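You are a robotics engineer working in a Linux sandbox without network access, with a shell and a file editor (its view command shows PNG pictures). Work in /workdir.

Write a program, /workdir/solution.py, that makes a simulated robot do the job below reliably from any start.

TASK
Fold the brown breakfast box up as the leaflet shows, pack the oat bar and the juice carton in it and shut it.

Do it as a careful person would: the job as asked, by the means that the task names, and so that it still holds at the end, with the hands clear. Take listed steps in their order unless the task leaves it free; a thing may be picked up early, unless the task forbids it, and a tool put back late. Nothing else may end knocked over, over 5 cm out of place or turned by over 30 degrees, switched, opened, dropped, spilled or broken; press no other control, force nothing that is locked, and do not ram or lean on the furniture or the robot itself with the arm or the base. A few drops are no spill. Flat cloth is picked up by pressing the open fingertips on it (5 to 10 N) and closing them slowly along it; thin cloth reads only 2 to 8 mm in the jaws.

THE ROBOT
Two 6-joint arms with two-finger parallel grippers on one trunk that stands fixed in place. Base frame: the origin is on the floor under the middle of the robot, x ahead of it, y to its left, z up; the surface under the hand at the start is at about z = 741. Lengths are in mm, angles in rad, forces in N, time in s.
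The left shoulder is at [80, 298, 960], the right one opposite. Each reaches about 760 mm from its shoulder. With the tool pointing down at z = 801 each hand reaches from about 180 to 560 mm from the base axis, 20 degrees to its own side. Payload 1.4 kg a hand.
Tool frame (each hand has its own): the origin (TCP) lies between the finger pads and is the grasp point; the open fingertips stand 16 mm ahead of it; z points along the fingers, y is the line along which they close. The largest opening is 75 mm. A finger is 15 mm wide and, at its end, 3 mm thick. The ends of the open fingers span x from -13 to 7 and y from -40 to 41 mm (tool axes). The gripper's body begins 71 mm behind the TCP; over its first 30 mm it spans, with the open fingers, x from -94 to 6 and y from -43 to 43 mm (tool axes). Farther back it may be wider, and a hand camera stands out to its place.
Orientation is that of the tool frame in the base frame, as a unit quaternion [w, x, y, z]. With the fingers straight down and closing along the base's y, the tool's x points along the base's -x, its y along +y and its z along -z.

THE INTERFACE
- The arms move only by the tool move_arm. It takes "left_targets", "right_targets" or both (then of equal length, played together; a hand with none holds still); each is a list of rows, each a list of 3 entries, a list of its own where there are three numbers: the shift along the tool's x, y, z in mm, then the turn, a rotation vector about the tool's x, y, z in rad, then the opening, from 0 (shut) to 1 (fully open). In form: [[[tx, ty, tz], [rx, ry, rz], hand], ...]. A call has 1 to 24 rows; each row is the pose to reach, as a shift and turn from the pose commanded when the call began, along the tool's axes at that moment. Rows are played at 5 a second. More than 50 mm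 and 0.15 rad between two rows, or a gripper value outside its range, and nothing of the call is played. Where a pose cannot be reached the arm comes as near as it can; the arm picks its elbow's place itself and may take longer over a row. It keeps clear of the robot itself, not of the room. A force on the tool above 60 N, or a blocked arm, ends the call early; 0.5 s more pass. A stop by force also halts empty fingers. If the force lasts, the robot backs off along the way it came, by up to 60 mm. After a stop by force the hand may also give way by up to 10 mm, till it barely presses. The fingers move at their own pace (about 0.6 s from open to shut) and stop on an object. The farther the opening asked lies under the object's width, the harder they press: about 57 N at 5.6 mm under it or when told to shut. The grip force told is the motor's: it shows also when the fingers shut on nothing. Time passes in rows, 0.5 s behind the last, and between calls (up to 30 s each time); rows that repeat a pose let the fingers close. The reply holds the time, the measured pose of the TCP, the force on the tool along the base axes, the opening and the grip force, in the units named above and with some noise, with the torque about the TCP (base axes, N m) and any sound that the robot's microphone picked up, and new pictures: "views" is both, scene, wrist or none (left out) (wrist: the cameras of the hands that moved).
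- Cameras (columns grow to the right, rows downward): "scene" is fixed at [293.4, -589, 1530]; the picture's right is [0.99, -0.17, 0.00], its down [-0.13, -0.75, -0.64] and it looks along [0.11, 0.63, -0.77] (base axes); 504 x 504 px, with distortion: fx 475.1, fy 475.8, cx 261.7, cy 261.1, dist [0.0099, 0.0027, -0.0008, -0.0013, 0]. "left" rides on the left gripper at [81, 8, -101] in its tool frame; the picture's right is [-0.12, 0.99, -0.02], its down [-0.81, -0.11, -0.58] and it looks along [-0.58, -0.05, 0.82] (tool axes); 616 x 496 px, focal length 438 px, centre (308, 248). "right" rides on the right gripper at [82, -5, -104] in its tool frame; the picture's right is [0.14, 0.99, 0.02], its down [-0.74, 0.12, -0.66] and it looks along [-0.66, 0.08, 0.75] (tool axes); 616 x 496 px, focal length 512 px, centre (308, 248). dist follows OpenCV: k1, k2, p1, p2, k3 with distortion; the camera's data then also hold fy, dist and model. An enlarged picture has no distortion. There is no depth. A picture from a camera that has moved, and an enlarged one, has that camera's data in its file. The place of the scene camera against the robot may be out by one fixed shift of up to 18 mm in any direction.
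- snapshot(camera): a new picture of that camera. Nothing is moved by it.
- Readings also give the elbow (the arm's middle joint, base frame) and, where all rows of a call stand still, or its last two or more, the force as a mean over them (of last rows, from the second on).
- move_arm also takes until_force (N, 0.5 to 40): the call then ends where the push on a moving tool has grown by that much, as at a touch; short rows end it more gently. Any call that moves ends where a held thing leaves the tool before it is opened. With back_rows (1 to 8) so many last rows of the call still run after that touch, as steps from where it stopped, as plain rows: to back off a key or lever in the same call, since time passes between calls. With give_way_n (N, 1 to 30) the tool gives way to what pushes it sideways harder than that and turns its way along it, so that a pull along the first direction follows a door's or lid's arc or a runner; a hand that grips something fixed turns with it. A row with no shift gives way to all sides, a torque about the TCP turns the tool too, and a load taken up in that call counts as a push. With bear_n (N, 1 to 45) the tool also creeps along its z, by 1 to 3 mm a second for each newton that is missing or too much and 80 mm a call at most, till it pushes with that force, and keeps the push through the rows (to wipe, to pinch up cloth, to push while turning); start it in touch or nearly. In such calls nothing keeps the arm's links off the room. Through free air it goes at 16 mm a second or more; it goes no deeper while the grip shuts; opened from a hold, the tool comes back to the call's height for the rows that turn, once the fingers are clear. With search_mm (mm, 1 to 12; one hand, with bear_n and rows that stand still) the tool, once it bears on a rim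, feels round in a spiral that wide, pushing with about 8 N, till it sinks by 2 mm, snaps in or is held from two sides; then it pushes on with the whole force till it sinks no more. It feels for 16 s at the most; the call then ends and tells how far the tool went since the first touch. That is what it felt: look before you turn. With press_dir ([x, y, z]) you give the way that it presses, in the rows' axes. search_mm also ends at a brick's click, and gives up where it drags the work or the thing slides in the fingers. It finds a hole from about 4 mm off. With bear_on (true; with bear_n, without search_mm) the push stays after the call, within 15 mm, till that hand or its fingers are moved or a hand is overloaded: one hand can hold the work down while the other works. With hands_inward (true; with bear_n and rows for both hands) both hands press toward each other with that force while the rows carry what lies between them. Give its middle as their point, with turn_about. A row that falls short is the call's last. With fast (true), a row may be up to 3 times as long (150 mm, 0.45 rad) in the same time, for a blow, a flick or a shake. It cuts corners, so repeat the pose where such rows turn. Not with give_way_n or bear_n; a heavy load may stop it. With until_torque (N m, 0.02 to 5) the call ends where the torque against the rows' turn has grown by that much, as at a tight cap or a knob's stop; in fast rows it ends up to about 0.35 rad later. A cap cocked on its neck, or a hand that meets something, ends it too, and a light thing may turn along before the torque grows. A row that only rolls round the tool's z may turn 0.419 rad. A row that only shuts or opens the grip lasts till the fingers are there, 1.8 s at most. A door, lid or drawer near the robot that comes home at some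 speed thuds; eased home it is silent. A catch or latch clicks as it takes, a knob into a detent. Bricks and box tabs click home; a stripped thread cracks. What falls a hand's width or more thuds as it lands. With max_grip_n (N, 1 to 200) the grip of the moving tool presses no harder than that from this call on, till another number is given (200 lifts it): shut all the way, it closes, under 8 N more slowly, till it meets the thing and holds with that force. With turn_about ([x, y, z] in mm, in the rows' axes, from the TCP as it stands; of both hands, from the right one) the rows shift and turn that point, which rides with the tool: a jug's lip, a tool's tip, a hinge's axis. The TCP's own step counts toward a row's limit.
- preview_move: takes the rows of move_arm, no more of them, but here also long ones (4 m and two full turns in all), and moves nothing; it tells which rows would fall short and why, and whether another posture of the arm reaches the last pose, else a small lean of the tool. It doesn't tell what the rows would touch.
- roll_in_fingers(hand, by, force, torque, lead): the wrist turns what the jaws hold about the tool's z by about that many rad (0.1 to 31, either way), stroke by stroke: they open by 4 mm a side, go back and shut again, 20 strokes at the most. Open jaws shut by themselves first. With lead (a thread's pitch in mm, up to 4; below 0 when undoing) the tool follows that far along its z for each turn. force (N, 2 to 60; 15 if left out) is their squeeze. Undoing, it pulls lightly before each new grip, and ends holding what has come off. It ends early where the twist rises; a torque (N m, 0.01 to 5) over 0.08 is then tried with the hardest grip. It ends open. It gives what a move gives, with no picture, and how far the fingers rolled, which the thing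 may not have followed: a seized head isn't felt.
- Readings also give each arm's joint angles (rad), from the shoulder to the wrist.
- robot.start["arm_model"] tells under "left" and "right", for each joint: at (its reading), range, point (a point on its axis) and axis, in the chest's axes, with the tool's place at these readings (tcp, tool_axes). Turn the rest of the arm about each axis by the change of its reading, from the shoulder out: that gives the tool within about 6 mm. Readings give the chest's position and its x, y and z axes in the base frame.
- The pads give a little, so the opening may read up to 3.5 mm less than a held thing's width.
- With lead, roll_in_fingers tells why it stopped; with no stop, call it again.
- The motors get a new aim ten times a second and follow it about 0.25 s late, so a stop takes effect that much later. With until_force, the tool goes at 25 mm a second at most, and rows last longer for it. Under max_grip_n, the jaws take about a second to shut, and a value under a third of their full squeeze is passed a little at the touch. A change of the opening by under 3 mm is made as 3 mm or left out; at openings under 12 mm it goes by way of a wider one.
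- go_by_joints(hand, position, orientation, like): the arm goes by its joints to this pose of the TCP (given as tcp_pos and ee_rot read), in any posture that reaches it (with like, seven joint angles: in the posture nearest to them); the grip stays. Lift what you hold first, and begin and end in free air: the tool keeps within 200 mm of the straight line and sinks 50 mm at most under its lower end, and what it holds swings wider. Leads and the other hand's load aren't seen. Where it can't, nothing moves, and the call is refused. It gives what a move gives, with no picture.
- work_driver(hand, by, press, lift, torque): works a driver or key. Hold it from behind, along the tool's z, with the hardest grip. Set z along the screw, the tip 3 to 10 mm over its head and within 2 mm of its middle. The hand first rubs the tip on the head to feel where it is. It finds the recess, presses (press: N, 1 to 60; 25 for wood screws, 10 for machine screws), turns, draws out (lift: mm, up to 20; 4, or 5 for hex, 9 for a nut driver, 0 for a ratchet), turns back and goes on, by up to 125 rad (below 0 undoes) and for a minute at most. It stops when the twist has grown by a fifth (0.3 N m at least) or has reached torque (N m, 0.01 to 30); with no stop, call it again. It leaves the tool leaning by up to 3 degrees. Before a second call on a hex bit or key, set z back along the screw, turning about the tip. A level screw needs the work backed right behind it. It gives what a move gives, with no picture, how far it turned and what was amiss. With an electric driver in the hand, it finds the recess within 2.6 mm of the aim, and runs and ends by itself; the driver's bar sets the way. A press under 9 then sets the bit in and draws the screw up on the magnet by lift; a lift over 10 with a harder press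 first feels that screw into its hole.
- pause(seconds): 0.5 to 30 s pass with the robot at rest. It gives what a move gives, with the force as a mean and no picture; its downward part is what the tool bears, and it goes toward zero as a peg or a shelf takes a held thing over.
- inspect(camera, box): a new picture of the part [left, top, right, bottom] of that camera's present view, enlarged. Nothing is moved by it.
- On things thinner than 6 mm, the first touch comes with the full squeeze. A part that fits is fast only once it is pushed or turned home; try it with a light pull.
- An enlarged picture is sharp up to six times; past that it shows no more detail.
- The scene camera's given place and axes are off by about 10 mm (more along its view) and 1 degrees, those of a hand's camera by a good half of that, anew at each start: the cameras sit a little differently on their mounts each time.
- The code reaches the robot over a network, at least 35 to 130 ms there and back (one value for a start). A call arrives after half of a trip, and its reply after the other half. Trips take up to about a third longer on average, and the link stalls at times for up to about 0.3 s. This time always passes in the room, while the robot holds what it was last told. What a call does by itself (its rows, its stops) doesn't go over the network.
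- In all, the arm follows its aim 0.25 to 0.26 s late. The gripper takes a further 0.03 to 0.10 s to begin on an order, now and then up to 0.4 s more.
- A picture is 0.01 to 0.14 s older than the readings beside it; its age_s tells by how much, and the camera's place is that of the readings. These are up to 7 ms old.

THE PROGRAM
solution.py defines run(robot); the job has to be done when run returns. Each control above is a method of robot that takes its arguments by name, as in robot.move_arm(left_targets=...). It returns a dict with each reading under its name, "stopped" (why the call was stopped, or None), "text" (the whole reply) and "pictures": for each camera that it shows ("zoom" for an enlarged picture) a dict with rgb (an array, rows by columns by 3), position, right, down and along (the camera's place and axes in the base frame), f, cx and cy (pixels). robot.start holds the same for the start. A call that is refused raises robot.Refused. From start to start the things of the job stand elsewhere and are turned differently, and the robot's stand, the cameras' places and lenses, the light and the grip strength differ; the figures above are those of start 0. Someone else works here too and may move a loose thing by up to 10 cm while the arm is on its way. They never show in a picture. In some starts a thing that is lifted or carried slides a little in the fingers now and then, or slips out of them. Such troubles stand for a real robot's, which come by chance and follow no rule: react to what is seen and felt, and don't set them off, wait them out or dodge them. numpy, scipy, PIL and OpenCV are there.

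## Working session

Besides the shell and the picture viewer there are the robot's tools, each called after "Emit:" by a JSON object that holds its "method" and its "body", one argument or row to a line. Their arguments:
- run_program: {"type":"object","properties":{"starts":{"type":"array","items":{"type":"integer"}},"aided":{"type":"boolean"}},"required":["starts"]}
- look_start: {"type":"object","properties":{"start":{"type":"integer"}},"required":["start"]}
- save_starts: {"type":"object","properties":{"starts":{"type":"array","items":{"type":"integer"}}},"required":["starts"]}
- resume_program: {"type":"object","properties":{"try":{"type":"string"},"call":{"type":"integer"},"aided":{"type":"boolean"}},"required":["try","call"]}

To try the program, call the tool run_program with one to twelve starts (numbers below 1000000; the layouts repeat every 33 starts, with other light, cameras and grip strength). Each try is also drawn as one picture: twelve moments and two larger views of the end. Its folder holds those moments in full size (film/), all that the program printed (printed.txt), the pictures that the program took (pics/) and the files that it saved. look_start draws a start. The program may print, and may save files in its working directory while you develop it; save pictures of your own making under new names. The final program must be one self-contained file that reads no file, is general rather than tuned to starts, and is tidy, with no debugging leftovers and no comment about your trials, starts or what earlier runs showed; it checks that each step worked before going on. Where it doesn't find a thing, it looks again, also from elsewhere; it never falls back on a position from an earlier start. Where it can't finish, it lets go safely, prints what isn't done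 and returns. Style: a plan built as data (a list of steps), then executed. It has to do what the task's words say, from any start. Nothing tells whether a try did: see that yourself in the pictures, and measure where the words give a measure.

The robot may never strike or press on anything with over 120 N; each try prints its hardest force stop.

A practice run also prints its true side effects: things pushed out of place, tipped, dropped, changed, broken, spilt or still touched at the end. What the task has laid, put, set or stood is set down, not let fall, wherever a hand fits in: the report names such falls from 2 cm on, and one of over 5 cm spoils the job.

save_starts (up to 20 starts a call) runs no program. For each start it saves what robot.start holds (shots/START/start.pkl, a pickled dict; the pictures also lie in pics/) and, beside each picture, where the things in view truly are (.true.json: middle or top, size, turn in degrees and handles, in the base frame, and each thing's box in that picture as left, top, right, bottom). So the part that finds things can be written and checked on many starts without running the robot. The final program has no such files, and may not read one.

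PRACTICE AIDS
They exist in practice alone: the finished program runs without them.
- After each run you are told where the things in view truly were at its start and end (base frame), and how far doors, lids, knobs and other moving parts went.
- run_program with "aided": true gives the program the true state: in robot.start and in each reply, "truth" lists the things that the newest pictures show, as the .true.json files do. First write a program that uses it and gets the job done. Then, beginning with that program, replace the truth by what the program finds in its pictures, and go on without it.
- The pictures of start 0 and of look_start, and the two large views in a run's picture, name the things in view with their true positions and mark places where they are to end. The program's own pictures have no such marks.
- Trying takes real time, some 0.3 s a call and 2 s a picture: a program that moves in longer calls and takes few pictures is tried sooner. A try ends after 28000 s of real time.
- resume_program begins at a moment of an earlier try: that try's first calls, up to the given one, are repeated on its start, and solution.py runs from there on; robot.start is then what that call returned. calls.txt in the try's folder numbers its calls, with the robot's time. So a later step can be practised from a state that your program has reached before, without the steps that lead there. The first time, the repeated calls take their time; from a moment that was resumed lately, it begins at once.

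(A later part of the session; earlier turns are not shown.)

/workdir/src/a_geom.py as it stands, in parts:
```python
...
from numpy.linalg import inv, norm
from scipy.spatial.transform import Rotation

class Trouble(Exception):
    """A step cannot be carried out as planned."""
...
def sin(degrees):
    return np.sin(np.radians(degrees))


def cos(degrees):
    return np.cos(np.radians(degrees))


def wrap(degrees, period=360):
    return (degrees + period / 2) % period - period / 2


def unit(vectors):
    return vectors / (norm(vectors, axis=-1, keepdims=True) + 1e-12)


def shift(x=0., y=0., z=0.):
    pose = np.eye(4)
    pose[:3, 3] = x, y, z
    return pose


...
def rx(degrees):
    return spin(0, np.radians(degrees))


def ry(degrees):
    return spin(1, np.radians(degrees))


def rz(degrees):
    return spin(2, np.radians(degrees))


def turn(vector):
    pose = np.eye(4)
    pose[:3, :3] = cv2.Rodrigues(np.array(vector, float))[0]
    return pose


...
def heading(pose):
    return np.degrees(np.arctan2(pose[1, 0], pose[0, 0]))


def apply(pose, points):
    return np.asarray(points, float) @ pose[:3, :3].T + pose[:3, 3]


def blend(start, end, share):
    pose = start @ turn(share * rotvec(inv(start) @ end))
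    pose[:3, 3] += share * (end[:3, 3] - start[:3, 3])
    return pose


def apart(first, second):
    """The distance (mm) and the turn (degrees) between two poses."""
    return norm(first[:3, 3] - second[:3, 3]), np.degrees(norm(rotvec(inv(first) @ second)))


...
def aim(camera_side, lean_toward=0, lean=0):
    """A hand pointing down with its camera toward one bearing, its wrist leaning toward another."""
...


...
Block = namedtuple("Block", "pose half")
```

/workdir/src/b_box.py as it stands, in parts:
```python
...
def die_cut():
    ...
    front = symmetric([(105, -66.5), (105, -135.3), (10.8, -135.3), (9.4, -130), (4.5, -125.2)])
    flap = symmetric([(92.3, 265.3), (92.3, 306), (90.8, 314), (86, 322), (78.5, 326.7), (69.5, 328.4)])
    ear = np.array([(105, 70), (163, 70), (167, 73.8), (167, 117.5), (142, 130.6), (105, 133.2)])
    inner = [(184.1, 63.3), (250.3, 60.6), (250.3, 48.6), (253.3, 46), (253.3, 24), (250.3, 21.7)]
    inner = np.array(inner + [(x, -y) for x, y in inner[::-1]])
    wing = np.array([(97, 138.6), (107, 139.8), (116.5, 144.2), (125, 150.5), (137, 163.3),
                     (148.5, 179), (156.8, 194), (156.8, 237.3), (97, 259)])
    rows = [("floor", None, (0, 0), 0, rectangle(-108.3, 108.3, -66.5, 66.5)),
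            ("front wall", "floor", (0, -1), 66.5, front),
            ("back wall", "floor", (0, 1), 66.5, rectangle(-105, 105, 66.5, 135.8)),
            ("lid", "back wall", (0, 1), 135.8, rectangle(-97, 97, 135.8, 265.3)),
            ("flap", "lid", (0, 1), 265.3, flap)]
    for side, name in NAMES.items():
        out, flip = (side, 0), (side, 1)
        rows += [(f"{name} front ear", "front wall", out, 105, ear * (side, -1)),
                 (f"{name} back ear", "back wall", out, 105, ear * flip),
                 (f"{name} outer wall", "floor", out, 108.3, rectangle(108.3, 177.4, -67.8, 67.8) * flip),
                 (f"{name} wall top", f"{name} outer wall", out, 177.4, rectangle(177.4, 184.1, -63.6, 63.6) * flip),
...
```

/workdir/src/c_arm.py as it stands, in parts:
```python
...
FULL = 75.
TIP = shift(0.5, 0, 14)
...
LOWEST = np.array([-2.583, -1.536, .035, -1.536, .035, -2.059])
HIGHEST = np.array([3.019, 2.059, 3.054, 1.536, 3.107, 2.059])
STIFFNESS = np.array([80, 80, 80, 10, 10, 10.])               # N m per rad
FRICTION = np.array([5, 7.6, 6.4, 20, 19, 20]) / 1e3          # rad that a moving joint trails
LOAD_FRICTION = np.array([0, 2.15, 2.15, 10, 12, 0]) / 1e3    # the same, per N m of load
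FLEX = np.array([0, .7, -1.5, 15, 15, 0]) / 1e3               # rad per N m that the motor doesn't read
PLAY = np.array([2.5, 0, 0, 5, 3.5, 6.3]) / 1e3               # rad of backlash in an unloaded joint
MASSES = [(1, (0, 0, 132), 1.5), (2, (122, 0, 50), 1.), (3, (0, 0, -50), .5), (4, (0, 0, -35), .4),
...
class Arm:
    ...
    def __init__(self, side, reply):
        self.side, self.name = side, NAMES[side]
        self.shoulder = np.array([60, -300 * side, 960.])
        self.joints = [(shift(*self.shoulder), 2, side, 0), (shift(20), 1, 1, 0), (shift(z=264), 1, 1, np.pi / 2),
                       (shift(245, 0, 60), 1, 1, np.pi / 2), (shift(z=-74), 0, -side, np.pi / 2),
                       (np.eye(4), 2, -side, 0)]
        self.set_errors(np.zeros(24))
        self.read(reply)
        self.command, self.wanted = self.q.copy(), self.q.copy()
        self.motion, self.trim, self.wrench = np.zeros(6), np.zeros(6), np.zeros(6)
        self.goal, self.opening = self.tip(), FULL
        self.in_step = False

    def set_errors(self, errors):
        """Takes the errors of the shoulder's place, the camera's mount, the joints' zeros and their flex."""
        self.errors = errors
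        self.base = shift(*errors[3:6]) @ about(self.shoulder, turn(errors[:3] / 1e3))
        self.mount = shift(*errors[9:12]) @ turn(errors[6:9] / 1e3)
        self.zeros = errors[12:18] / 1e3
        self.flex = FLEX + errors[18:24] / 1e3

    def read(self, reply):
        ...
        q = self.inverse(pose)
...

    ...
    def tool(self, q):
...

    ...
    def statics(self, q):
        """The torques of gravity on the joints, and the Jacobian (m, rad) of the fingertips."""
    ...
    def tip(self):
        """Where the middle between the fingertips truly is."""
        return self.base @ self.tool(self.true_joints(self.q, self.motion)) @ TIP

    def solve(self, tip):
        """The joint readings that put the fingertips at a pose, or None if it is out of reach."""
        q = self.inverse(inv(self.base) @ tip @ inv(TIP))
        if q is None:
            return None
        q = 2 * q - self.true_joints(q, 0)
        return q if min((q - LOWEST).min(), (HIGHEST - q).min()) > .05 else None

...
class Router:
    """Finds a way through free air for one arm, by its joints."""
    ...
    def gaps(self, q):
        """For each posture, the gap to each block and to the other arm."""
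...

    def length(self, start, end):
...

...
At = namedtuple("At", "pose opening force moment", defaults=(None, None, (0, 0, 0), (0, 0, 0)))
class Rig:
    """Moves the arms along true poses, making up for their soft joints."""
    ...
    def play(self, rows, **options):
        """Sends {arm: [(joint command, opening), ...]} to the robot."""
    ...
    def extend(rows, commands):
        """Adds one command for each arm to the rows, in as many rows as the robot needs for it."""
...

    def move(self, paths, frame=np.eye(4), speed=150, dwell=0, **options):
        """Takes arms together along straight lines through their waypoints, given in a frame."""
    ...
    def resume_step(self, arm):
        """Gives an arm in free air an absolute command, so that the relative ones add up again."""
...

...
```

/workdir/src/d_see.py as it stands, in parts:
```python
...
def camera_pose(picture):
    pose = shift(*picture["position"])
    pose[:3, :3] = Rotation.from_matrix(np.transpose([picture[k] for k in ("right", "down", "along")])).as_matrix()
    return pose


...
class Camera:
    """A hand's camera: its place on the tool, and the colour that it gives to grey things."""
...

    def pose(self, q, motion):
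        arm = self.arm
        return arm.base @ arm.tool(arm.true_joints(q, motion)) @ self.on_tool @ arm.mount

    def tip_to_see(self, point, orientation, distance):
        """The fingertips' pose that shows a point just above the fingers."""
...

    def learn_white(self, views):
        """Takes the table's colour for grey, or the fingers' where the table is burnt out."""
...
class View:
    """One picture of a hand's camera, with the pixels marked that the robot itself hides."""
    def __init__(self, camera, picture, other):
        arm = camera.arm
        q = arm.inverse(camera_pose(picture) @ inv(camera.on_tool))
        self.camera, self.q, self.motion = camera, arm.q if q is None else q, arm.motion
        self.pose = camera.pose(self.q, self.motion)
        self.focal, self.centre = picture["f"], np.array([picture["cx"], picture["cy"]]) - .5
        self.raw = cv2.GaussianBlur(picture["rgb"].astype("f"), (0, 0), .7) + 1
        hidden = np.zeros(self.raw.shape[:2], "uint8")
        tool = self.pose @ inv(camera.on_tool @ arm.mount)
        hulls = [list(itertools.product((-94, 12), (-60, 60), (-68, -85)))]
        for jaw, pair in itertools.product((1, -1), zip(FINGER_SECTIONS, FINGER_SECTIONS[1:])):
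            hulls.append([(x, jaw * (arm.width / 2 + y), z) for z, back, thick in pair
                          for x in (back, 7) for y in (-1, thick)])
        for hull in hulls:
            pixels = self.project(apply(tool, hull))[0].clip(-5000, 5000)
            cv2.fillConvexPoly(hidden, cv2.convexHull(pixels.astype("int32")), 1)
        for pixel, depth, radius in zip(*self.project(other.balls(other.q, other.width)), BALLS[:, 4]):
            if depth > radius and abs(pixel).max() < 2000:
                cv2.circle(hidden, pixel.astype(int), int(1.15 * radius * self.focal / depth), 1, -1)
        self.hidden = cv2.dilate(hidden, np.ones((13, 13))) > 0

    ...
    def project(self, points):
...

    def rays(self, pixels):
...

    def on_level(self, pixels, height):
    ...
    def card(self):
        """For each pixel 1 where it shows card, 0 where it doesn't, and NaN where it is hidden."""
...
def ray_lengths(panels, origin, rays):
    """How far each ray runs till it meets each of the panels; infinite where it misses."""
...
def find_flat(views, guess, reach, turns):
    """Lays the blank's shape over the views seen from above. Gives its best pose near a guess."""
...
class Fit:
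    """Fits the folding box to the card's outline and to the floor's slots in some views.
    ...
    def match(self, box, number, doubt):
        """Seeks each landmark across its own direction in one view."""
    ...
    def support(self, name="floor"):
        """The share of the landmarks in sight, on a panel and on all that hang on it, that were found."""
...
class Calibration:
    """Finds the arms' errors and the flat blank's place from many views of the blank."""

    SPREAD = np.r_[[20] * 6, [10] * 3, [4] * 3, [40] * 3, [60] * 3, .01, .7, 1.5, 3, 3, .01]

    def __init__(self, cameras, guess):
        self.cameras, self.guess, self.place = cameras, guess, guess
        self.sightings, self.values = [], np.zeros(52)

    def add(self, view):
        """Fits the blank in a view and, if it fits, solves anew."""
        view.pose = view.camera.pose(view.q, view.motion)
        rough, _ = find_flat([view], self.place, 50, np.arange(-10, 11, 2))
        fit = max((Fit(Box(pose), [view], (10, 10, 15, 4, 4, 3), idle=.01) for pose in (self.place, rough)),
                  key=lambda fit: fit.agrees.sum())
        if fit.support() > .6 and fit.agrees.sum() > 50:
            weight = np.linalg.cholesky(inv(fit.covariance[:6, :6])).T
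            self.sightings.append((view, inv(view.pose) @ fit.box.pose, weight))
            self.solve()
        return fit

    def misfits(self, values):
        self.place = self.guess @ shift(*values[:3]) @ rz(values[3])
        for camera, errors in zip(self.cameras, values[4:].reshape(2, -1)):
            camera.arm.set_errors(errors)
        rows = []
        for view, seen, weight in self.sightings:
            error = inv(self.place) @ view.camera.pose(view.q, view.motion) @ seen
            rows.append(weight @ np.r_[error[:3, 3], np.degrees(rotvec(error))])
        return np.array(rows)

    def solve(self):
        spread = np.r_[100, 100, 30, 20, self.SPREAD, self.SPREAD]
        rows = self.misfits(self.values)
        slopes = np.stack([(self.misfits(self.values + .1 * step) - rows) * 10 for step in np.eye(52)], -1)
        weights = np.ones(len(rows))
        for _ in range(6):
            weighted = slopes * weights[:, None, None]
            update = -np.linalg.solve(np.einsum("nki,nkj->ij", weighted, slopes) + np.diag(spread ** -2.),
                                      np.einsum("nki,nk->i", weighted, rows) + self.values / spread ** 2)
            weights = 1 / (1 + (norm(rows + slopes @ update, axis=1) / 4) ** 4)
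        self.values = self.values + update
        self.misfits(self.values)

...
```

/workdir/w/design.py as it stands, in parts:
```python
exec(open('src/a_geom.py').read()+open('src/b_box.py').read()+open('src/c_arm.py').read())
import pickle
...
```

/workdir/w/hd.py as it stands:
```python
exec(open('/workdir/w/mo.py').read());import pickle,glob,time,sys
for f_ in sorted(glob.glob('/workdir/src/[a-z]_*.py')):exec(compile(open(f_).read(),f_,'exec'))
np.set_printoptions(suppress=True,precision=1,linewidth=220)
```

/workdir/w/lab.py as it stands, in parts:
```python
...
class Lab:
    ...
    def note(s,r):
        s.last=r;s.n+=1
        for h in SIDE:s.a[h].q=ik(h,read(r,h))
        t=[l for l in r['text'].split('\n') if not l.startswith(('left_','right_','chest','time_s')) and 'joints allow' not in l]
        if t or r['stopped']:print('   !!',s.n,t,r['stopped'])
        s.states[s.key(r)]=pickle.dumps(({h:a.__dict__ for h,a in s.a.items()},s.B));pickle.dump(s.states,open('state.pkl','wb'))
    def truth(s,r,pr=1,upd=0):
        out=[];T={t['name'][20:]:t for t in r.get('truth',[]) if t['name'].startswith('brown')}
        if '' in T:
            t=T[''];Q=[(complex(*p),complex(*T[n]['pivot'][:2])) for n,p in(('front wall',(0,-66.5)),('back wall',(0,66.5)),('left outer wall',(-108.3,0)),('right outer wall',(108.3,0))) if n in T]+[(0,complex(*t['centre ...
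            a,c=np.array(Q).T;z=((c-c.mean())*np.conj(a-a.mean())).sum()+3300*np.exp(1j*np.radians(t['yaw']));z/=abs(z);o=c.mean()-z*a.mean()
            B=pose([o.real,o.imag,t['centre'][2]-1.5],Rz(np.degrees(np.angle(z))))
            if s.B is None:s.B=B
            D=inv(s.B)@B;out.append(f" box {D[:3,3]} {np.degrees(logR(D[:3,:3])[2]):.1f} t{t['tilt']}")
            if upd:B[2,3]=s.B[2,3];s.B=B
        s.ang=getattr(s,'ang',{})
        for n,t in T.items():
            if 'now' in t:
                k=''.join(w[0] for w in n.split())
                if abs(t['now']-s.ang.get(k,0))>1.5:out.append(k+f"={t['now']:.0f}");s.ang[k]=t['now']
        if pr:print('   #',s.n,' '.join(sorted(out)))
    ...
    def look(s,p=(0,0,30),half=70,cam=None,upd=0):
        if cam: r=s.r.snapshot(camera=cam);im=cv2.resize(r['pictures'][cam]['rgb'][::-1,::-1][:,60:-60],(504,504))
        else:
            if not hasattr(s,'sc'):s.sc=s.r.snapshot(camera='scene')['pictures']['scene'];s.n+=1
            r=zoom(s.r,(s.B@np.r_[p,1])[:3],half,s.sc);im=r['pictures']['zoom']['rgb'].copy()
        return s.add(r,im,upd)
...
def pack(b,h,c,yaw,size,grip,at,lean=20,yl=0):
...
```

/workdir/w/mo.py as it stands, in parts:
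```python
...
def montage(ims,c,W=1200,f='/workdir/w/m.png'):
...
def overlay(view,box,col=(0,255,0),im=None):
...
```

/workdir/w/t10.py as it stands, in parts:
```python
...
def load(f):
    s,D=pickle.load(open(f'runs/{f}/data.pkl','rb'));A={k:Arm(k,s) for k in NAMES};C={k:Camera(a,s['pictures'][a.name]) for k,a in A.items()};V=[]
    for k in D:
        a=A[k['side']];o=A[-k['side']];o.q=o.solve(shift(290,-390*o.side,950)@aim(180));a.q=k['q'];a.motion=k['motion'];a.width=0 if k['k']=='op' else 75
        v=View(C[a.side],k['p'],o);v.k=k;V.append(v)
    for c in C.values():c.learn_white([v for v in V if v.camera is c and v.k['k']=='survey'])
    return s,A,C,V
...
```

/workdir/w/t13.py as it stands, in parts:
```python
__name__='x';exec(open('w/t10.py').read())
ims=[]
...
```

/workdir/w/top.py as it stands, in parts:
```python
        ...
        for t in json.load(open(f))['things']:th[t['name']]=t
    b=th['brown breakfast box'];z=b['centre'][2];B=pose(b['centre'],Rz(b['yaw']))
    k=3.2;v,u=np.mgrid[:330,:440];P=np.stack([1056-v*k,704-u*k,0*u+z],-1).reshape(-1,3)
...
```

View /workdir/w/m.png

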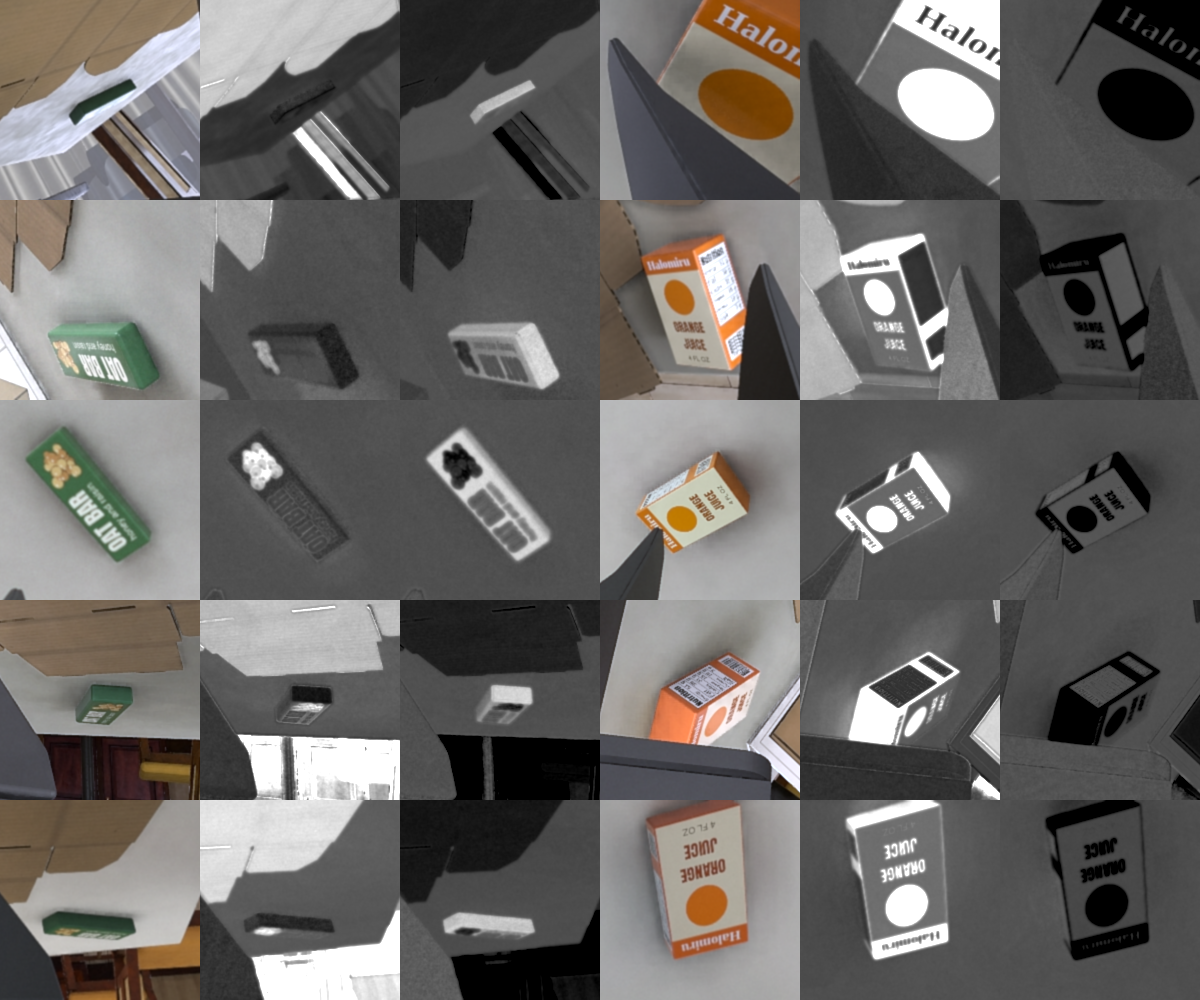

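```bash
cd /workdir; cat > w/ed.py <<'E'
def rep(f,*pairs):
    f='/workdir/src/'+f if '/' not in f else f;s=open(f).read()
    for a,b in zip(pairs[::2],pairs[1::2]):
        assert s.count(a)==1,(s.count(a),a);s=s.replace(a,b)
    open(f,'w').write(s)
def redef(f,text):
    """replace (or append) the top-level defs/classes, or indented methods, given in text"""
    import re
    f='/workdir/src/'+f if '/' not in f else f;s=open(f).read();text=text.strip('\n');ind=re.match(' *',text).group()
    for part in re.split(r'\n\n+(?=%s(?:def|class) )'%ind,text):
        head=re.match(r' *(def|class) \w+',part).group();m=list(re.finditer(r'^%s\b.*\n(?:\n*%s .*\n)*'%(head,ind),s,re.M));assert len(m)<2,head
        if m:s=s[:m[0].start()]+part.rstrip('\n')+'\n'+s[m[0].end():]
        else:s+=('\n' if ind else '\n\n')+part.rstrip('\n')+'\n'
    open(f,'w').write(s)
E
python - <<'E'
exec(open('w/ed.py').read())
rep('c_arm.py','''FLEX = np.array([0, .7, -1.5, 15, 15, 0]) / 1e3               # rad per N m that the motor doesn't read
PLAY = np.array([2.5, 0, 0, 5, 3.5, 6.3]) / 1e3               # rad of backlash in an unloaded joint''',
'''FLEX = np.array([1, 1.2, 0, 6, 6, 6]) / 1e3                   # rad per N m that the motor doesn't read
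PLAY = np.array([2.8, 2.8, 2.8, 6.5, 6.5, 6.5]) / 1e3         # rad of backlash to either side''',
'''FRICTION = np.array([5, 7.6, 6.4, 20, 19, 20]) / 1e3 ''','''FRICTION = np.array([6, 7.6, 6.8, 20, 19, 20]) / 1e3 ''',
'self.set_errors(np.zeros(24))\n','self.set_errors(np.zeros(23))\n        self.friction, self.sag = np.ones(6), np.zeros(6)\n',
'''the joints' zeros and their flex."""''','''the joints' zeros, flex and play."""''',
'''        self.flex = FLEX + errors[18:24] / 1e3
''','''        self.flex = FLEX + np.r_[0, errors[[18, 19, 20, 20, 20]]] / 1e3
        self.play = PLAY + np.repeat(errors[21:], 3) / 1e3
''','turn(errors[:3] / 1e3))','turn((errors[:3] + (0, -16, 0)) / 1e3))',
'self.true_joints(self.q, self.motion)) @ TIP','self.true_joints(self.q, self.motion, self.wrench)) @ TIP')
redef('c_arm.py','''
    def true_joints(self, q, motion=0, wrench=np.zeros(6)):
        gravity, jacobian = self.statics(q)
        load = gravity - jacobian.T @ wrench
        return q + self.zeros + self.flex * load + self.play * np.clip(load / .25 - motion, -1, 1)

    def order(self, q, wrench):
        """The command that brings the soft joints to q while the hand exerts a wrench."""
        self.motion = np.clip(self.motion + (q - self.wanted) / .002, -1, 1)
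        self.wanted, self.wrench = q, wrench
        gravity, jacobian = self.statics(q)
        torque = jacobian.T @ wrench
        lead = self.motion * self.friction * (FRICTION + LOAD_FRICTION * abs(gravity - torque))
        lead += self.true_joints(q) - self.true_joints(q, self.motion, wrench)
        return np.clip(q + lead + (torque - self.sag * gravity) / STIFFNESS + self.trim, LOWEST + .03, HIGHEST - .03)

    def learn_lag(self, views):
        """Learns each joint's friction and sag from how far it lagged its command in some views."""
        lags = np.array([view.command - view.q for view in views])
        gravity = np.array([self.statics(view.q)[0] for view in views])
        rubs = np.array([view.motion for view in views]) * (FRICTION + LOAD_FRICTION * abs(gravity))
        for joint, noise in enumerate(FRICTION / 3):
            causes = np.c_[rubs[:, joint], -gravity[:, joint] / STIFFNESS[joint]] / noise
            rows, values = np.vstack([causes, np.diag([3, 25])]), np.r_[lags[:, joint] / noise, 3, 0]
            self.friction[joint], self.sag[joint] = np.linalg.lstsq(rows, values, rcond=None)[0]

    def travel(self, arm, tip, blocks, opening=None):
        """Takes an arm through free air to a pose, round the blocks and the other arm."""
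        end = arm.solve(tip)
        if end is None:
            raise Trouble(f"the {arm.name} arm cannot reach {tip[:3, 3].round()}")
        opening = arm.opening if opening is None else float(opening)
        router = Router(arm, self.arms[-arm.side], blocks, max(opening, arm.opening))
        route = router.route(arm.wanted, end)
        if not arm.in_step:
            self.resume_step(arm)
        rows, arm.opening, arm.goal, arm.trim = {arm: []}, opening, tip, np.zeros(6)
        for via in route:
            start = arm.wanted
            count = int(max(router.length(start, via) / 26, norm(via - start) / .1)) + 3
            for share in (1 - cos(np.linspace(0, 180, count)[1:])) / 2:
                self.extend(rows, {arm: arm.order(start + share * (via - start), np.zeros(6))})
        self.play({arm: rows[arm] + rows[arm][-1:]})

    def settle(self, arm):
        """Works off what a hand still lacks of its goal."""
        for _ in range(2):
            error = arm.true_joints(arm.wanted) - arm.true_joints(arm.q, arm.motion, arm.wrench)
            if apart(arm.tip(), arm.goal)[0] < .8:
                return
            off = abs(error) > np.array([1, 1, 1, 2, 2, 6]) * 1.2e-3
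            onward = np.sign(error) * arm.motion > .9
            arm.motion = np.where(off, np.sign(error), arm.motion)
            fresh = np.where(onward, arm.command + error, arm.order(arm.wanted, arm.wrench))
            rows = {arm: []}
            self.extend(rows, {arm: np.where(off, fresh, arm.command)})
            self.play({arm: rows[arm] + rows[arm][-1:]})
''')
rep('c_arm.py','self.true_joints(q, 0)','self.true_joints(q)')
rep('d_see.py','''    def pose(self, q, motion):
        arm = self.arm
        return arm.base @ arm.tool(arm.true_joints(q, motion))''','''    def pose(self, view):
        arm = self.arm
        return arm.base @ arm.tool(arm.true_joints(view.q, view.motion, view.wrench))''',
'''        self.camera, self.q, self.motion = camera, arm.q if q is None else q, arm.motion
        self.pose = camera.pose(self.q, self.motion)
''','''        self.camera, self.q = camera, arm.q if q is None else q
        self.command, self.motion, self.wrench = arm.command, arm.motion, arm.wrench
        self.pose = camera.pose(self)
''','view.pose = view.camera.pose(view.q, view.motion)','view.pose = view.camera.pose(view)','@ view.camera.pose(view.q, view.motion)','@ view.camera.pose(view)',
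'np.r_[[20] * 6, [10] * 3, [4] * 3, [40] * 3, [60] * 3, .01, .7, 1.5, 3, 3, .01]','np.r_[[6] * 3, 12, 4, 4, [10] * 3, 4, 4, 9, [15] * 3, [45] * 3, .7, 1.2, 3, 1, 2]',
'np.zeros(52)','np.zeros(50)','np.eye(52)','np.eye(50)')
E
cat > src/e_items.py <<'E'


def search(box, views, steps):
    """Moves the box and its creases, coarse to fine, till it best covers the card in the views.

    `steps` maps "x", "y", "turn" and crease names to their first step.
    """
    pixels = np.mgrid[4:616:10, 4:496:10].reshape(2, -1).T
    probes = []
    for view in views:
        vote = view.card()[pixels[:, 1], pixels[:, 0]] - .5
        on_table = (abs(view.on_level(pixels, box.pose[2, 3])[:, :2] - (440, 0)) < (220, 460)).all(1)
        vote = np.where(on_table | (vote < 0), vote, vote / 3)
        probes.append((view.pose[:3, 3], view.rays(pixels[np.isfinite(vote)]), vote[np.isfinite(vote)]))

    def changed(change):
        pose = box.pose @ shift(change.get("x", 0), change.get("y", 0)) @ rz(change.get("turn", 0))
        return Box(pose, {name: angle + change.get(name, 0) for name, angle in box.angles.items()})

    def cover(change):
        panels = changed(change).panels()
        score = sum(vote[np.isfinite(ray_lengths(panels, eye, rays)).any(1)].sum() for eye, rays, vote in probes)
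        return score - .2 * sum((value / steps[name]) ** 2 for name, value in change.items())

    best = dict.fromkeys(steps, 0.)
    for scale, count in ((1, 3), (1, 2), (.5, 2), (.5, 1), (.25, 1)):
        for name, step in steps.items():
            best = max(({**best, name: best[name] + k * scale * step} for k in range(-count, count + 1)), key=cover)
    return changed(best)


class Item:
    """A thing to pack. Its pose is on the table under its middle, with x along its length."""

    CORNERS = np.array(list(itertools.product((-.5, .5), (-.5, .5), (0, 1))))
    WAYS = np.c_[cos(np.arange(0, 360, 10)), sin(np.arange(0, 360, 10))]

    def __init__(self, name, size, weight, grip, colour):
        self.name, self.weight, self.grip, self.colour = name, weight, grip, colour
        self.usual = self.size = np.array(size, float)
        self.pose = None

    def block(self):
        return Block(self.pose @ shift(z=self.size[2] / 2), self.size / 2)

    def spot(self, view, level):
        """The likeliest patch of this thing's colour in a view: its merit, place and outline."""
        balanced = view.raw / view.camera.white
        mask = (self.colour(*cv2.split(np.log(balanced))) & ~view.hidden & (view.raw.max(-1) > 25)).astype("uint8")
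        grey = (np.ptp(np.log(balanced), axis=-1) < .17) & (balanced[..., 1] > .5)
        count, labels = cv2.connectedComponents(cv2.dilate(mask, np.ones((25, 25))))
        found = []
        for label in np.flatnonzero(np.bincount(labels[mask > 0], minlength=count) > 150):
            hull = cv2.convexHull(np.argwhere((labels == label) & (mask > 0))[:, ::-1].astype("int32"))[:, 0]
            ground = view.on_level(hull, level + self.size[2] / 2)
            place, sides, _ = cv2.minAreaRect(ground[:, :2].astype("f"))
            ring = cv2.polylines(np.zeros_like(mask), [hull], True, 1, 30)
            ring = (cv2.fillConvexPoly(ring, hull, 0) > 0) & ~view.hidden
            fill = max(sides) / self.usual[0]
            if 130 < place[0] < 740 and abs(place[1]) < 660 and .3 < fill < 1.9 and grey[ring].mean() > .4:
                found.append((grey[ring].mean() * min(fill, 1), np.array([*place, level]), hull))
        return max(found, key=lambda entry: entry[0], default=None)

    def measure(self, views, level):
        """Fits a brick to the outlines in some views. Gives how well it fits, in mm."""
        spots = [(view, *spot[1:]) for view in views if (spot := self.spot(view, level))]
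        if not spots:
            return np.inf
        sights = []
        for view, place, hull in spots:
            edge = cv2.dilate(np.pad(view.hidden[1:-1, 1:-1], 1, constant_values=1).astype("uint8"), np.ones((13, 13)))
            outermost = hull[(hull @ self.WAYS.T).argmax(0)]
            sights.append((view, (outermost * self.WAYS).sum(1), edge[outermost[:, 1], outermost[:, 0]] > 0,
                           view.project(place)[1] / view.focal))

        def brick(values, shape):
            return shift(*values[:2], level) @ rz(values[2]), shape * (1 + values[[3, 3, 4]] / 100)

        def misfit(values, shape):
            pose, size = brick(values, shape)
            rows = [values[3:] / 2]
            for view, extent, cut, scale in sights:
                over = ((view.project(apply(pose, self.CORNERS * size))[0] @ self.WAYS.T).max(0) - extent) * scale - 1
                rows.append(np.where(over < 0, over, ~cut * over / np.sqrt(1 + abs(over))))
            return np.concatenate(rows)

        fits = [(least_squares(misfit, [*spots[0][1][:2], angle, 0, 0], args=(shape,), max_nfev=20), shape)
                for shape in (self.usual, self.usual[[0, 2, 1]]) for angle in (0, 60, 120)]
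        best, shape = min(fits, key=lambda entry: entry[0].cost)
        self.pose, self.size = brick(best.x, shape)
        whole = sum(np.mean(~cut) for _, _, cut, _ in sights)
        return np.sqrt(np.mean(best.fun ** 2)) if whole > .85 else 9.


def breakfast():
    return {"oat bar": Item("oat bar", (111, 38, 18), .4, 6, lambda r, g, b: (g - r > .17) & (g - b > .08)),
            "juice carton": Item("juice carton", (82.5, 48, 31), 1.3, 10,
                                 lambda r, g, b: (r - b > .7) & (r - g > .3) & (r > -1))}
E
sed -i 's/^from scipy.spatial/from scipy.optimize import least_squares\nfrom scipy.spatial/' src/a_geom.py
cat > src/f_job.py <<'E'


# ----------------------------------------------------------------------------------- the job

ON_TABLE = (8, 8, 1, .3, .3, 2)  # how far a box that stands on the table may be off


class Job:
    """The robot, what it knows of the things, and the moves and looks that the steps are made of."""

    def __init__(self, robot):
        self.rig = Rig(robot)
        self.arms = self.rig.arms
        self.cameras = {side: Camera(arm, robot.start["pictures"][arm.name]) for side, arm in self.arms.items()}
        self.items = breakfast()
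        self.box = None
        self.level = min(arm.tip()[2, 3] for arm in self.arms.values()) - 150
        self.far = 640.  # up to here the table is known to be free of the leaflet's stand

    def blocks(self):
        table = Block(shift(500, 0, self.level - 50), np.array([400, 900, 50]))
        stand = Block(shift(self.far + 20, 0, self.level) @ ry(20) @ shift(50, 0, 200), np.array([50, 450, 200]))
        things = [item.block() for item in self.items.values() if item.pose is not None]
        return [table, stand] + things + (self.box.blocks() if self.box else [])

    def stand_at(self, x, y, angle):
        return shift(x, y, self.level) @ rz(angle)

    def bearing(self, side, point):
        """The direction from a point to an arm's shoulder."""
        x, y = self.arms[side].shoulder[:2] - point[:2]
        return np.degrees(np.arctan2(y, x))

    def fly(self, side, pose, opening=None):
        self.rig.travel(self.arms[side], pose, self.blocks(), opening)

    def reach(self, side, pose, opening=None):
        """Goes through free air to a pose in the box frame."""
        self.fly(side, self.box.pose @ pose, opening)

    def rest(self, side):
        self.fly(side, shift(290, -390 * side, 950) @ aim(180), FULL)

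    def go(self, side, *path, **options):
        """Goes straight through waypoints in the box frame."""
        self.together({side: path}, **options)

    def together(self, paths, frame=None, **options):
        frame = self.box.pose if frame is None else frame
        self.rig.move({self.arms[side]: path for side, path in paths.items()}, frame, **options)

    def view(self, side):
        name = NAMES[side]
        picture = self.rig.call("snapshot", camera=name)["pictures"][name]
        return View(self.cameras[side], picture, self.arms[-side])

    def face(self, side, point, swing=0, lean_toward=0, lean=0, distance=300):
        """Aims a camera at a point, from as near to the given way as the arm can.

        The swing and the lean's direction count from the bearing of the shoulder.
        """
        arm, bearing = self.arms[side], self.bearing(side, point)
        router = Router(arm, self.arms[-side], self.blocks(), FULL)
        for ease, more in ((1, 0), (.85, 0), (.85, 10), (.6, 10), (.6, -15), (.4, 20), (0, 25), (0, 40)):
            orientation = aim(bearing + side * swing * ease, bearing + side * lean_toward * ease, lean + more)
            pose = self.cameras[side].tip_to_see(point, orientation, distance)
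            q = arm.solve(pose)
            if q is not None and q[1] > -.4 and .45 < q[2] < 2.8 and router.gaps(q[None]).min() > 25:
                self.fly(side, pose, FULL)
                return True
        return False

    def look(self, sides, loose=ON_TABLE, creases=None, steps=None):
        """Finds the box anew from where the hands are."""
        views = [self.view(side) for side in sides]
        fit = Fit(search(self.box, views, steps) if steps else self.box, views, loose, creases)
        if fit.support() < .7:
            wide = search(self.box, views, {"x": 25, "y": 25, "turn": 6, **(steps or {})})
            fit = max(fit, Fit(wide, views, loose, creases), key=lambda fit: fit.agrees.sum())
        return self.adopt(fit)

    def adopt(self, fit):
        if fit.support() < .5:
            raise Trouble("the box does not look as expected")
        self.box = fit.box
        return fit
E
sed -i 's/self.level = min(arm.tip.*/self.level = 755.  # the table is no higher than this, till it has been seen/' src/f_job.py
cat > src/g_prepare.py <<'E'


# ------------------------------------------------------------------------------ getting ready

# For the right hand: where its camera stands and which way it looks.
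SURVEY = [(350, -220, -85), (250, -350, -10), (230, -150, 15), (300, -300, 80)]
# For the right hand: the offset of the point looked at, swing, way of the lean, lean, distance.
TOUR = [(90, 0, 90, 35, 40, 290), (90, 0, 60, 70, 20, 340), (90, 0, 90, 0, 50, 290), (0, 0, 80, 0, 30, 320),
        (0, -110, 60, -70, 50, 280), (60, 0, 90, -70, 50, 280), (0, -60, 0, -30, 10, 330), (60, 0, -90, -70, 20, 300),
        (60, 0, -90, 0, 0, 320), (90, 0, -90, 0, 40, 290), (0, -110, -90, 35, 50, 280), (0, -110, -30, 70, 50, 330),
        (0, 40, -90, 70, 55, 280)]


def survey(job, side):
    views = []
    for x, y, way in SURVEY:
        job.fly(side, shift(x + 80 * cos(way), side * (y + 80 * sin(way)), 975) @ aim(180 + side * way, 180, 3), FULL)
        views.append(job.view(side))
    job.rest(side)
    return views


def learn_the_place(job):
    """Finds the flat blank and the two things, and calibrates both arms on the blank."""
    for side in sorted(NAMES, key=lambda side: side * job.arms[side].goal[1, 3]):
        job.rest(side)
    views = {side: survey(job, side) for side in NAMES}
    for side, camera in job.cameras.items():
        camera.learn_white(views[side])
    rough, _ = find_flat(views[1] + views[-1], shift(380, 0, 740), 280, range(-180, 180, 4))
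    calibration = Calibration(list(job.cameras.values()), rough)
    middle = apply(rough, (0, 40, 0))
    for side, camera in job.cameras.items():
        for dx, dy, *way in TOUR:
            point = np.clip(middle[0], 370, 410) + dx, side * (np.clip(side * middle[1] - 60, -150, 30) + dy), 740
            if job.face(side, np.array(point), *way):
                views[side].append(job.view(side))
                calibration.add(views[side][-1])
        job.rest(side)
        camera.arm.learn_lag(views[side])
    if min(map(calibration.agreeing, job.cameras.values())) < 7:
        raise Trouble("the views of the blank do not agree")
    job.box, job.level = Box(calibration.place), calibration.place[2, 3]
    job.far = max(farthest(job.box.pose) + 8, 630)
    for arm in job.arms.values():
        arm.goal = arm.base @ arm.tool(arm.true_joints(arm.wanted)) @ TIP
    for view in views[1] + views[-1]:
        view.pose = view.camera.pose(view)
    for item in job.items.values():
        guess_item(job, item, views[1] + views[-1])


def farthest(pose):
    return max((panel.outline @ pose[0, :2]).max() for panel in PANELS.values()) + pose[0, 3]


def guess_item(job, item, views):
    """Takes the place that the most views agree on."""
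    spots = [spot for view in views if (spot := item.spot(view, job.level))]
    if spots:
        def backing(spot):
            return sum(merit * max(0, 1 - norm(place - spot[1]) / 70) for merit, place, _ in spots)
        item.pose = shift(*max(spots, key=backing)[1])
    return bool(spots)


def side_of(item):
    return 1 if item.pose[1, 3] < 0 else -1


def find_item(job, item):
    """Measures a thing from close by, and looks round for it if it is not there."""
    for _ in range(4):
        error = np.inf
        if item.pose is not None:
            side = side_of(item)
            views = [job.view(side) for swing in (55, -55) if job.face(side, item.pose[:3, 3], swing, distance=290)]
            error = item.measure(views, job.level)
        if error < 2.5:
            return
        if np.isinf(error):
            for side in NAMES:
                job.rest(side)
            guess_item(job, item, survey(job, 1) + survey(job, -1))
    raise Trouble(f"the {item.name} is not to be found")


def grip_pose(item, flip, lean, slant=0):
    """The fingertips' pose in a thing's own frame, for a grip across its middle."""
    orientation = rz(flip) @ rx(slant) @ aim(0, 0, lean)
    height = 6.5 + .1 * lean + (item.size[1] / 2 + 10) * abs(sin(slant))
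    along = orientation[:3, 2]
    return shift(*(0, 0, item.size[2] / 2) + along * (height - item.size[2] / 2) / along[2]) @ orientation


def take(job, item, grip, lift):
    """Grips a thing and lifts it. Gives up, with the hand above it, if it has been moved meanwhile."""
    side, before = side_of(item), item.pose
    arm, opening = job.arms[side], min(item.size[1] + 24, FULL)
    job.fly(side, before @ grip @ shift(z=-45), opening)
    job.go(side, grip, frame=before, speed=50)
    job.rig.settle(arm)
    job.go(side, At(opening=0), dwell=7, max_grip_n=item.grip)
    if not holds(job, side, item):
        job.go(side, At(opening=opening), At(), grip @ shift(z=-45), frame=before, max_grip_n=200)
        return False
    job.go(side, At(shift(z=lift) @ grip, force=(0, 0, item.weight)), frame=before, speed=40)
    return True


def holds(job, side, item):
    return -8 < job.arms[side].width - item.size[1] < 14


def put_aside(job, name):
    """Moves a thing, just above the table, to where it is out of the way and easy to take."""
    item = job.items[name]
    for _ in range(4):
        find_item(job, item)
        side = side_of(item)
        arm, place = job.arms[side], np.array([535, -385 * side])
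        goal = job.stand_at(*place, job.bearing(side, place))
        if apart(goal, item.pose)[0] < 25 and abs(wrap(heading(item.pose) - heading(goal), 180)) < 35:
            return job.rest(side)
        options = []
        for flip, lean, slant in itertools.product((0, 180), (-10, 5, 20, 35), (0, 7, -7, 14, -14, 22, -22)):
            grip = grip_pose(item, flip, lean, slant)
            way = [blend(item.pose, goal @ rz(-flip), share) @ shift(z=12) @ grip for share in np.linspace(0, 1, 6)]
            poses = [item.pose @ grip @ shift(z=-45), item.pose @ grip] + way
            postures = [arm.solve(pose) for pose in poses]
            if all(q is not None and q[2] > .45 for q in postures):
                room = Router(arm, job.arms[-side], job.blocks()[1:2], FULL).gaps(np.array(postures)).min()
                options.append((2 * abs(slant) + abs(lean - 12) / 3 + 3 * max(0, 20 - room), grip, way))
        if not options:
            raise Trouble(f"the {name} is out of reach")
        _, grip, way = min(options, key=lambda option: option[0])
        if take(job, item, grip, 12):
            job.go(side, *[At(pose, force=(0, 0, item.weight)) for pose in way], frame=np.eye(4), speed=90)
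            job.go(side, shift(z=-12) @ way[-1], frame=np.eye(4), speed=30)
            job.go(side, At(opening=FULL), At(), At(), arm.goal @ shift(z=-50), frame=np.eye(4), max_grip_n=200)
            item.pose = goal
    raise Trouble(f"the {name} is still in the way")


PRESS_POINTS = [(0, -95, 0), (0, 100, 0), (0, 200, 0), (0, 290, 0)] + [
    (side * x, y, 0) for side in NAMES for x, y in ((215, 0), (140, 0), (70, -95), (70, 100), (120, 210))]


def look_at_blank(job):
    views = [job.view(side) for side in NAMES
             if job.face(side, apply(job.box.pose, (0, 40, 0)) - (0, 100 * side, 0), distance=320)]
    rough, _ = find_flat(views, job.box.pose, 140, range(-40, 41, 4))
    job.adopt(Fit(Box(job.stand_at(*rough[:2, 3], heading(rough))), views, (8, 8, .01, .01, .01, 3), idle=.5))


def square_blank(job):
    """Slides and turns the blank under two fingertips till its lid points away from the robot."""
    target = job.stand_at(min(job.far - 330, 385), 0, -90)
    for _ in range(7):
        look_at_blank(job)
        start = job.box.pose
        distance, angle = apart(start, target)
        if distance < 12 and angle < 3:
            return
        stages = [blend(start, target, share) for share in np.linspace(0, min(1, 38 / max(angle, 1)), 6)]
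        stages = [shift(min(0, job.far - farthest(stage))) @ stage for stage in stages]
        paths = {side: press_path(job, side, stages) for side in NAMES}
        for side, path in paths.items():
            job.fly(side, shift(z=25) @ path[0].pose, 0)
        job.together(paths, frame=np.eye(4), speed=55)
        job.box = Box(stages[-1])
    raise Trouble("the blank does not slide into place")


def press_path(job, side, stages):
    """Waypoints that press a fingertip on the blank, take it through the stages and lift it off."""
    def misplacement(point):
        return max(norm(apply(stage, point)[:2] - (390, stage[1, 3] * .6 - 190 * side)) for stage in stages)

    points = [apply(stage, min(PRESS_POINTS, key=misplacement)) + (0, 0, 5) for stage in stages]
    bearing = job.bearing(side, points[2])
    poses = [shift(*point) @ aim(bearing, bearing, 20) for point in points]
    press = np.array([0, 0, -3.5])
    path = [At(poses[0]), At(poses[0], force=press)]
    for pose, before, after in zip(poses, [points[0]] + points, [points[1]] + points[1:]):
        path.append(At(pose, force=press + 1.6 * unit(after - before)))
    return path + [path[-1], At(poses[-1], force=press), At(shift(z=25) @ poses[-1])]
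E
cat > src/z_plan.py <<'E'


# ---------------------------------------------------------------------------------- the plan

Step = namedtuple("Step", "title action arguments", defaults=((),))

PLAN = [
    Step("find the things and calibrate", learn_the_place),
    Step("put the oat bar aside", put_aside, ("oat bar",)),
    Step("put the juice carton aside", put_aside, ("juice carton",)),
    Step("square the blank", square_blank),
]


def run(robot):
    job = Job(robot)
    for number, step in enumerate(PLAN):
        try:
            step.action(job, *step.arguments)
        except Trouble as trouble:
            print(f"Stopped: {trouble}. Not done: " + "; ".join(rest.title for rest in PLAN[number:]) + ".")
            return
E
cat > w/dev.py <<'E'
# development harness: state persistence, truth comparison, montage
exec(open('/workdir/w/hd.py').read());import os,traceback
short=lambda n:''.join(w[0] for w in n.split()) if n not in('flap','lid') else n
class Dev:n=0;truth={};ims=[];fits=[];W=None;log=None;verbose=0;job=None;fresh=set()
def say(*a,loud=0):
    if Dev.log is None:Dev.log=open('log.txt','w')
    print(*a,file=Dev.log,flush=True)
    if loud or Dev.verbose:print(*a)
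_call=Rig.call
def call(s,control,**kw):
    r=_call(s,control,**kw);Dev.n+=1
    t=[l for l in r['text'].split('\n') if l and not l.startswith(('left_','right_','chest','time_s','taken')) and 'joints allow' not in l]
    if t or r['stopped']:say('   !!',Dev.n,t,r['stopped'] or '')
    if r.get('truth'):
        if control!='snapshot' or Dev.moved:Dev.truth={}
        Dev.truth.update({t['name'].replace('brown breakfast box','').strip().replace('tuck flap','flap').replace('lid wing','wing'):t for t in r['truth']})
    Dev.moved=control!='snapshot'
    return r
Rig.call=call;Dev.moved=1
def true_box():
    T=Dev.truth
    if '' not in T:return None
    t=T[''];Q=[(complex(*p),complex(*T[n]['pivot'][:2])) for n,p in(('front wall',(0,-66.5)),('back wall',(0,66.5)),('left outer wall',(-108.3,0)),('right outer wall',(108.3,0))) if n in T]+[(0,complex(*t['centre'][:2]))]
    a,c=np.array(Q).T;z=((c-c.mean())*np.conj(a-a.mean())).sum()+3300*np.exp(1j*np.radians(t['yaw']));z/=abs(z);o=c.mean()-z*a.mean()
    return shift(o.real,o.imag,t['centre'][2]-1.5)@rz(np.degrees(np.angle(z)))
def addim(im,label=''):
    im=im[::-1,::-1].copy();cv2.putText(im,f'{Dev.n} {label}',(4,34),0,1.2,(255,255,0),3);Dev.ims.append(im)
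def flush():
    if Dev.ims:
        n=len(Dev.ims)
        for f in('m.png','/workdir/w/m.png'):montage(Dev.ims,2 if n<5 else 3 if n<10 else 4 if n<21 else 5 if n<31 else 6,1100 if n<21 else 1300,f)
        for i,im in enumerate(Dev.ims):cv2.imwrite(f'o{i:02}.jpg',im[...,::-1])
def report(box,was=None):
    o='';B=true_box()
    if was is not None:D=inv(was.pose)@box.pose;o+=f'moved {D[:3,3]} {heading(D):.1f} '
    if B is not None and Dev.W is not None:D=inv(Dev.W@B)@box.pose;o+=f"ERR {D[:3,3]} {heading(D):.1f}"+(f" t{Dev.truth['']['tilt']}" if Dev.truth['']['tilt'] else '')
    for n in CREASES:
        t=Dev.truth.get(n,{}).get('now');e=box.angles[n]
        if (t is not None and abs(t-e)>3.5) or (was is not None and abs(e-Dev.last.get(n,0))>4):o+=f" {short(n)}={e:.0f}"+('' if t is None else f'({t:.0f})');Dev.last[n]=e
    return o
Dev.last={}
_adopt=Job.adopt
def adopt(s,fit,*a,**k):
    say(f'   # {Dev.n} {fit.support():.2f}/{fit.agrees.sum()}',report(fit.box,s.box))
    for v in fit.views:addim(overlay(v,fit.box))
    if Dev.keep:
        V=[copy.deepcopy(v) for v in fit.views]
        for v in V:v.raw=v.raw.astype('float16')
        dump((Dev.n,V,s.box,fit.box,Dev.truth,Dev.W),f'fit{Dev.n:03}.pkl')
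    return _adopt(s,fit,*a,**k)
Job.adopt=adopt;Dev.keep=0
def peek(job,side,box=True):
    v=job.view(side);say(f'   o {Dev.n}',report(job.box));addim(overlay(v,job.box if box else None))
def scene(job,p=(0,0,60),half=100):
    c=job.rig.call('snapshot',camera='scene')['pictures']['scene'];d=apply(job.box.pose,p)-c['position'];z=d@c['along']
    u,v=np.clip(np.array([d@c['right'],d@c['down']])/z*c['f']+(c['cx'],c['cy']),half,504-half)
    im=job.rig.call('inspect',camera='scene',box=[int(u-half),int(v-half),int(u+half),int(v+half)])['pictures']['zoom']['rgb'];addim(cv2.resize(im[49:-49],(616,496))[::-1,::-1]);say(f'   s {Dev.n}',report(job.box))
_measure=Item.measure
def measure(s,views,level,*a,**k):
    e=_measure(s,views,level,*a,**k);t=Dev.truth.get(s.name);o=''
    if t and Dev.W is not None and s.pose is not None:o=f"ERR {(s.block().pose[:3,3]-apply(Dev.W,t['centre']))} {wrap(heading(s.pose)-heading(Dev.W)-t['yaw']-90*(s.name[0]=='j'),180):.0f} true size {t['size']}"
    say(f'   i {Dev.n} {s.name} {e:.1f}',*([] if s.pose is None else [s.pose[:2,3],round(heading(s.pose)),s.size]),o)
    for v in views[-1:]:
        im=overlay(v,None)
        if s.pose is not None:cv2.polylines(im,[cv2.convexHull(v.project(apply(s.pose,s.CORNERS*s.size))[0].astype('int32'))],1,(255,0,255),2)
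        if Dev.items:addim(im)
    return e
Item.measure=measure;Dev.items=1
_tog=Job.together
def together(s,paths,frame=None,**kw):
    _tog(s,paths,frame,**kw);F=inv(s.box.pose if frame is None else frame);o=[]
    for k in paths:
        a=s.arms[k];g,J=a.statics(a.q);fr=a.friction*(FRICTION+LOAD_FRICTION*abs(g));f=np.linalg.lstsq((J[:3]/STIFFNESS/fr).T,(a.command-a.q+a.sag*g/STIFFNESS)/fr-a.motion,rcond=None)[0]
        o.append(f"{a.name[0]} {(F@a.goal)[:3,3].round().astype(int)} e{(F@a.tip()-F@a.goal)[:3,3]} f{F[:3,:3]@f} w{a.width}")
    if Dev.moves:say(Dev.n,' | '.join(o))
Job.together=together;Dev.moves=1
class Pk(pickle.Pickler):
    def persistent_id(s,o):
        if isinstance(o,type) and globals().get(o.__name__) is o and o.__name__ in('Job','Rig','Arm','Camera','View','Box','Item','Block','At'):return o.__name__
        if o is Dev.robot:return 'robot'
        if callable(o) and getattr(o,'__name__','')=='<lambda>':return 'lambda'
class Un(pickle.Unpickler):
    def persistent_load(s,k):return Dev.robot if k=='robot' else None if k=='lambda' else globals()[k]
Dev.robot=object()
def dump(o,f):Pk(open(f,'wb')).dump(o)
def undump(f):return Un(open(f,'rb')).load()
def mark(job,name):
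    dump((job,Dev.W,Dev.n,Dev.last),f'state_{Dev.n}.pkl');say(f'== {Dev.n}: {name}')
def restore(run,n):
    job,Dev.W,Dev.n,Dev.last=undump(glob.glob(f'/workdir/runs/{run}*/state_{n}.pkl')[0])
    for k,i in breakfast().items():
        for a in('colour','grip','weight'):setattr(job.items[k],a,getattr(i,a))
    return job
def develop(robot,first=0,last=99,resume=None,after=None,**opt):
    Dev.robot=robot
    for k,v in opt.items():setattr(Dev,k,v)
    job=restore(*resume) if resume else Job(robot);Dev.job=job;t=time.time()
    try:
        for i,step in list(enumerate(PLAN))[first:last]:
            mark(job,f'{i} {step.title}');step.action(job,*step.arguments)
            if i==0:
                T=[k for k in robot.start.get('truth',[]) if k['name'].startswith('brown')];Dev.truth={t['name'][20:]:t for t in T};B=true_box()
                if B is None:job.face(1,job.box.pose[:3,3]);job.view(1);B=true_box();job.rest(1)
                if B is not None:Dev.W=job.box.pose@inv(B)
                say('box',job.box.pose[:3,3],round(heading(job.box.pose)),'far',round(job.far))
                for a in job.arms.values():say(a.errors,a.friction,a.sag*100)
        mark(job,'end')
        if after:after(job);mark(job,'end2')
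        say(f'done {time.time()-t:.0f}s',loud=1)
    except Trouble as e:say('TROUBLE',Dev.n,e,[f'{f.name}:{f.lineno}' for f in traceback.extract_tb(e.__traceback__) if '/src/' in f.filename][:3],loud=1)
    except Exception:say(traceback.format_exc()[-900:],loud=1)
    flush()
E
cat > solution.py <<'E'
exec(open('/workdir/w/dev.py').read())
def run(robot):develop(robot,verbose=1)
E
```

```text
(no output)
```

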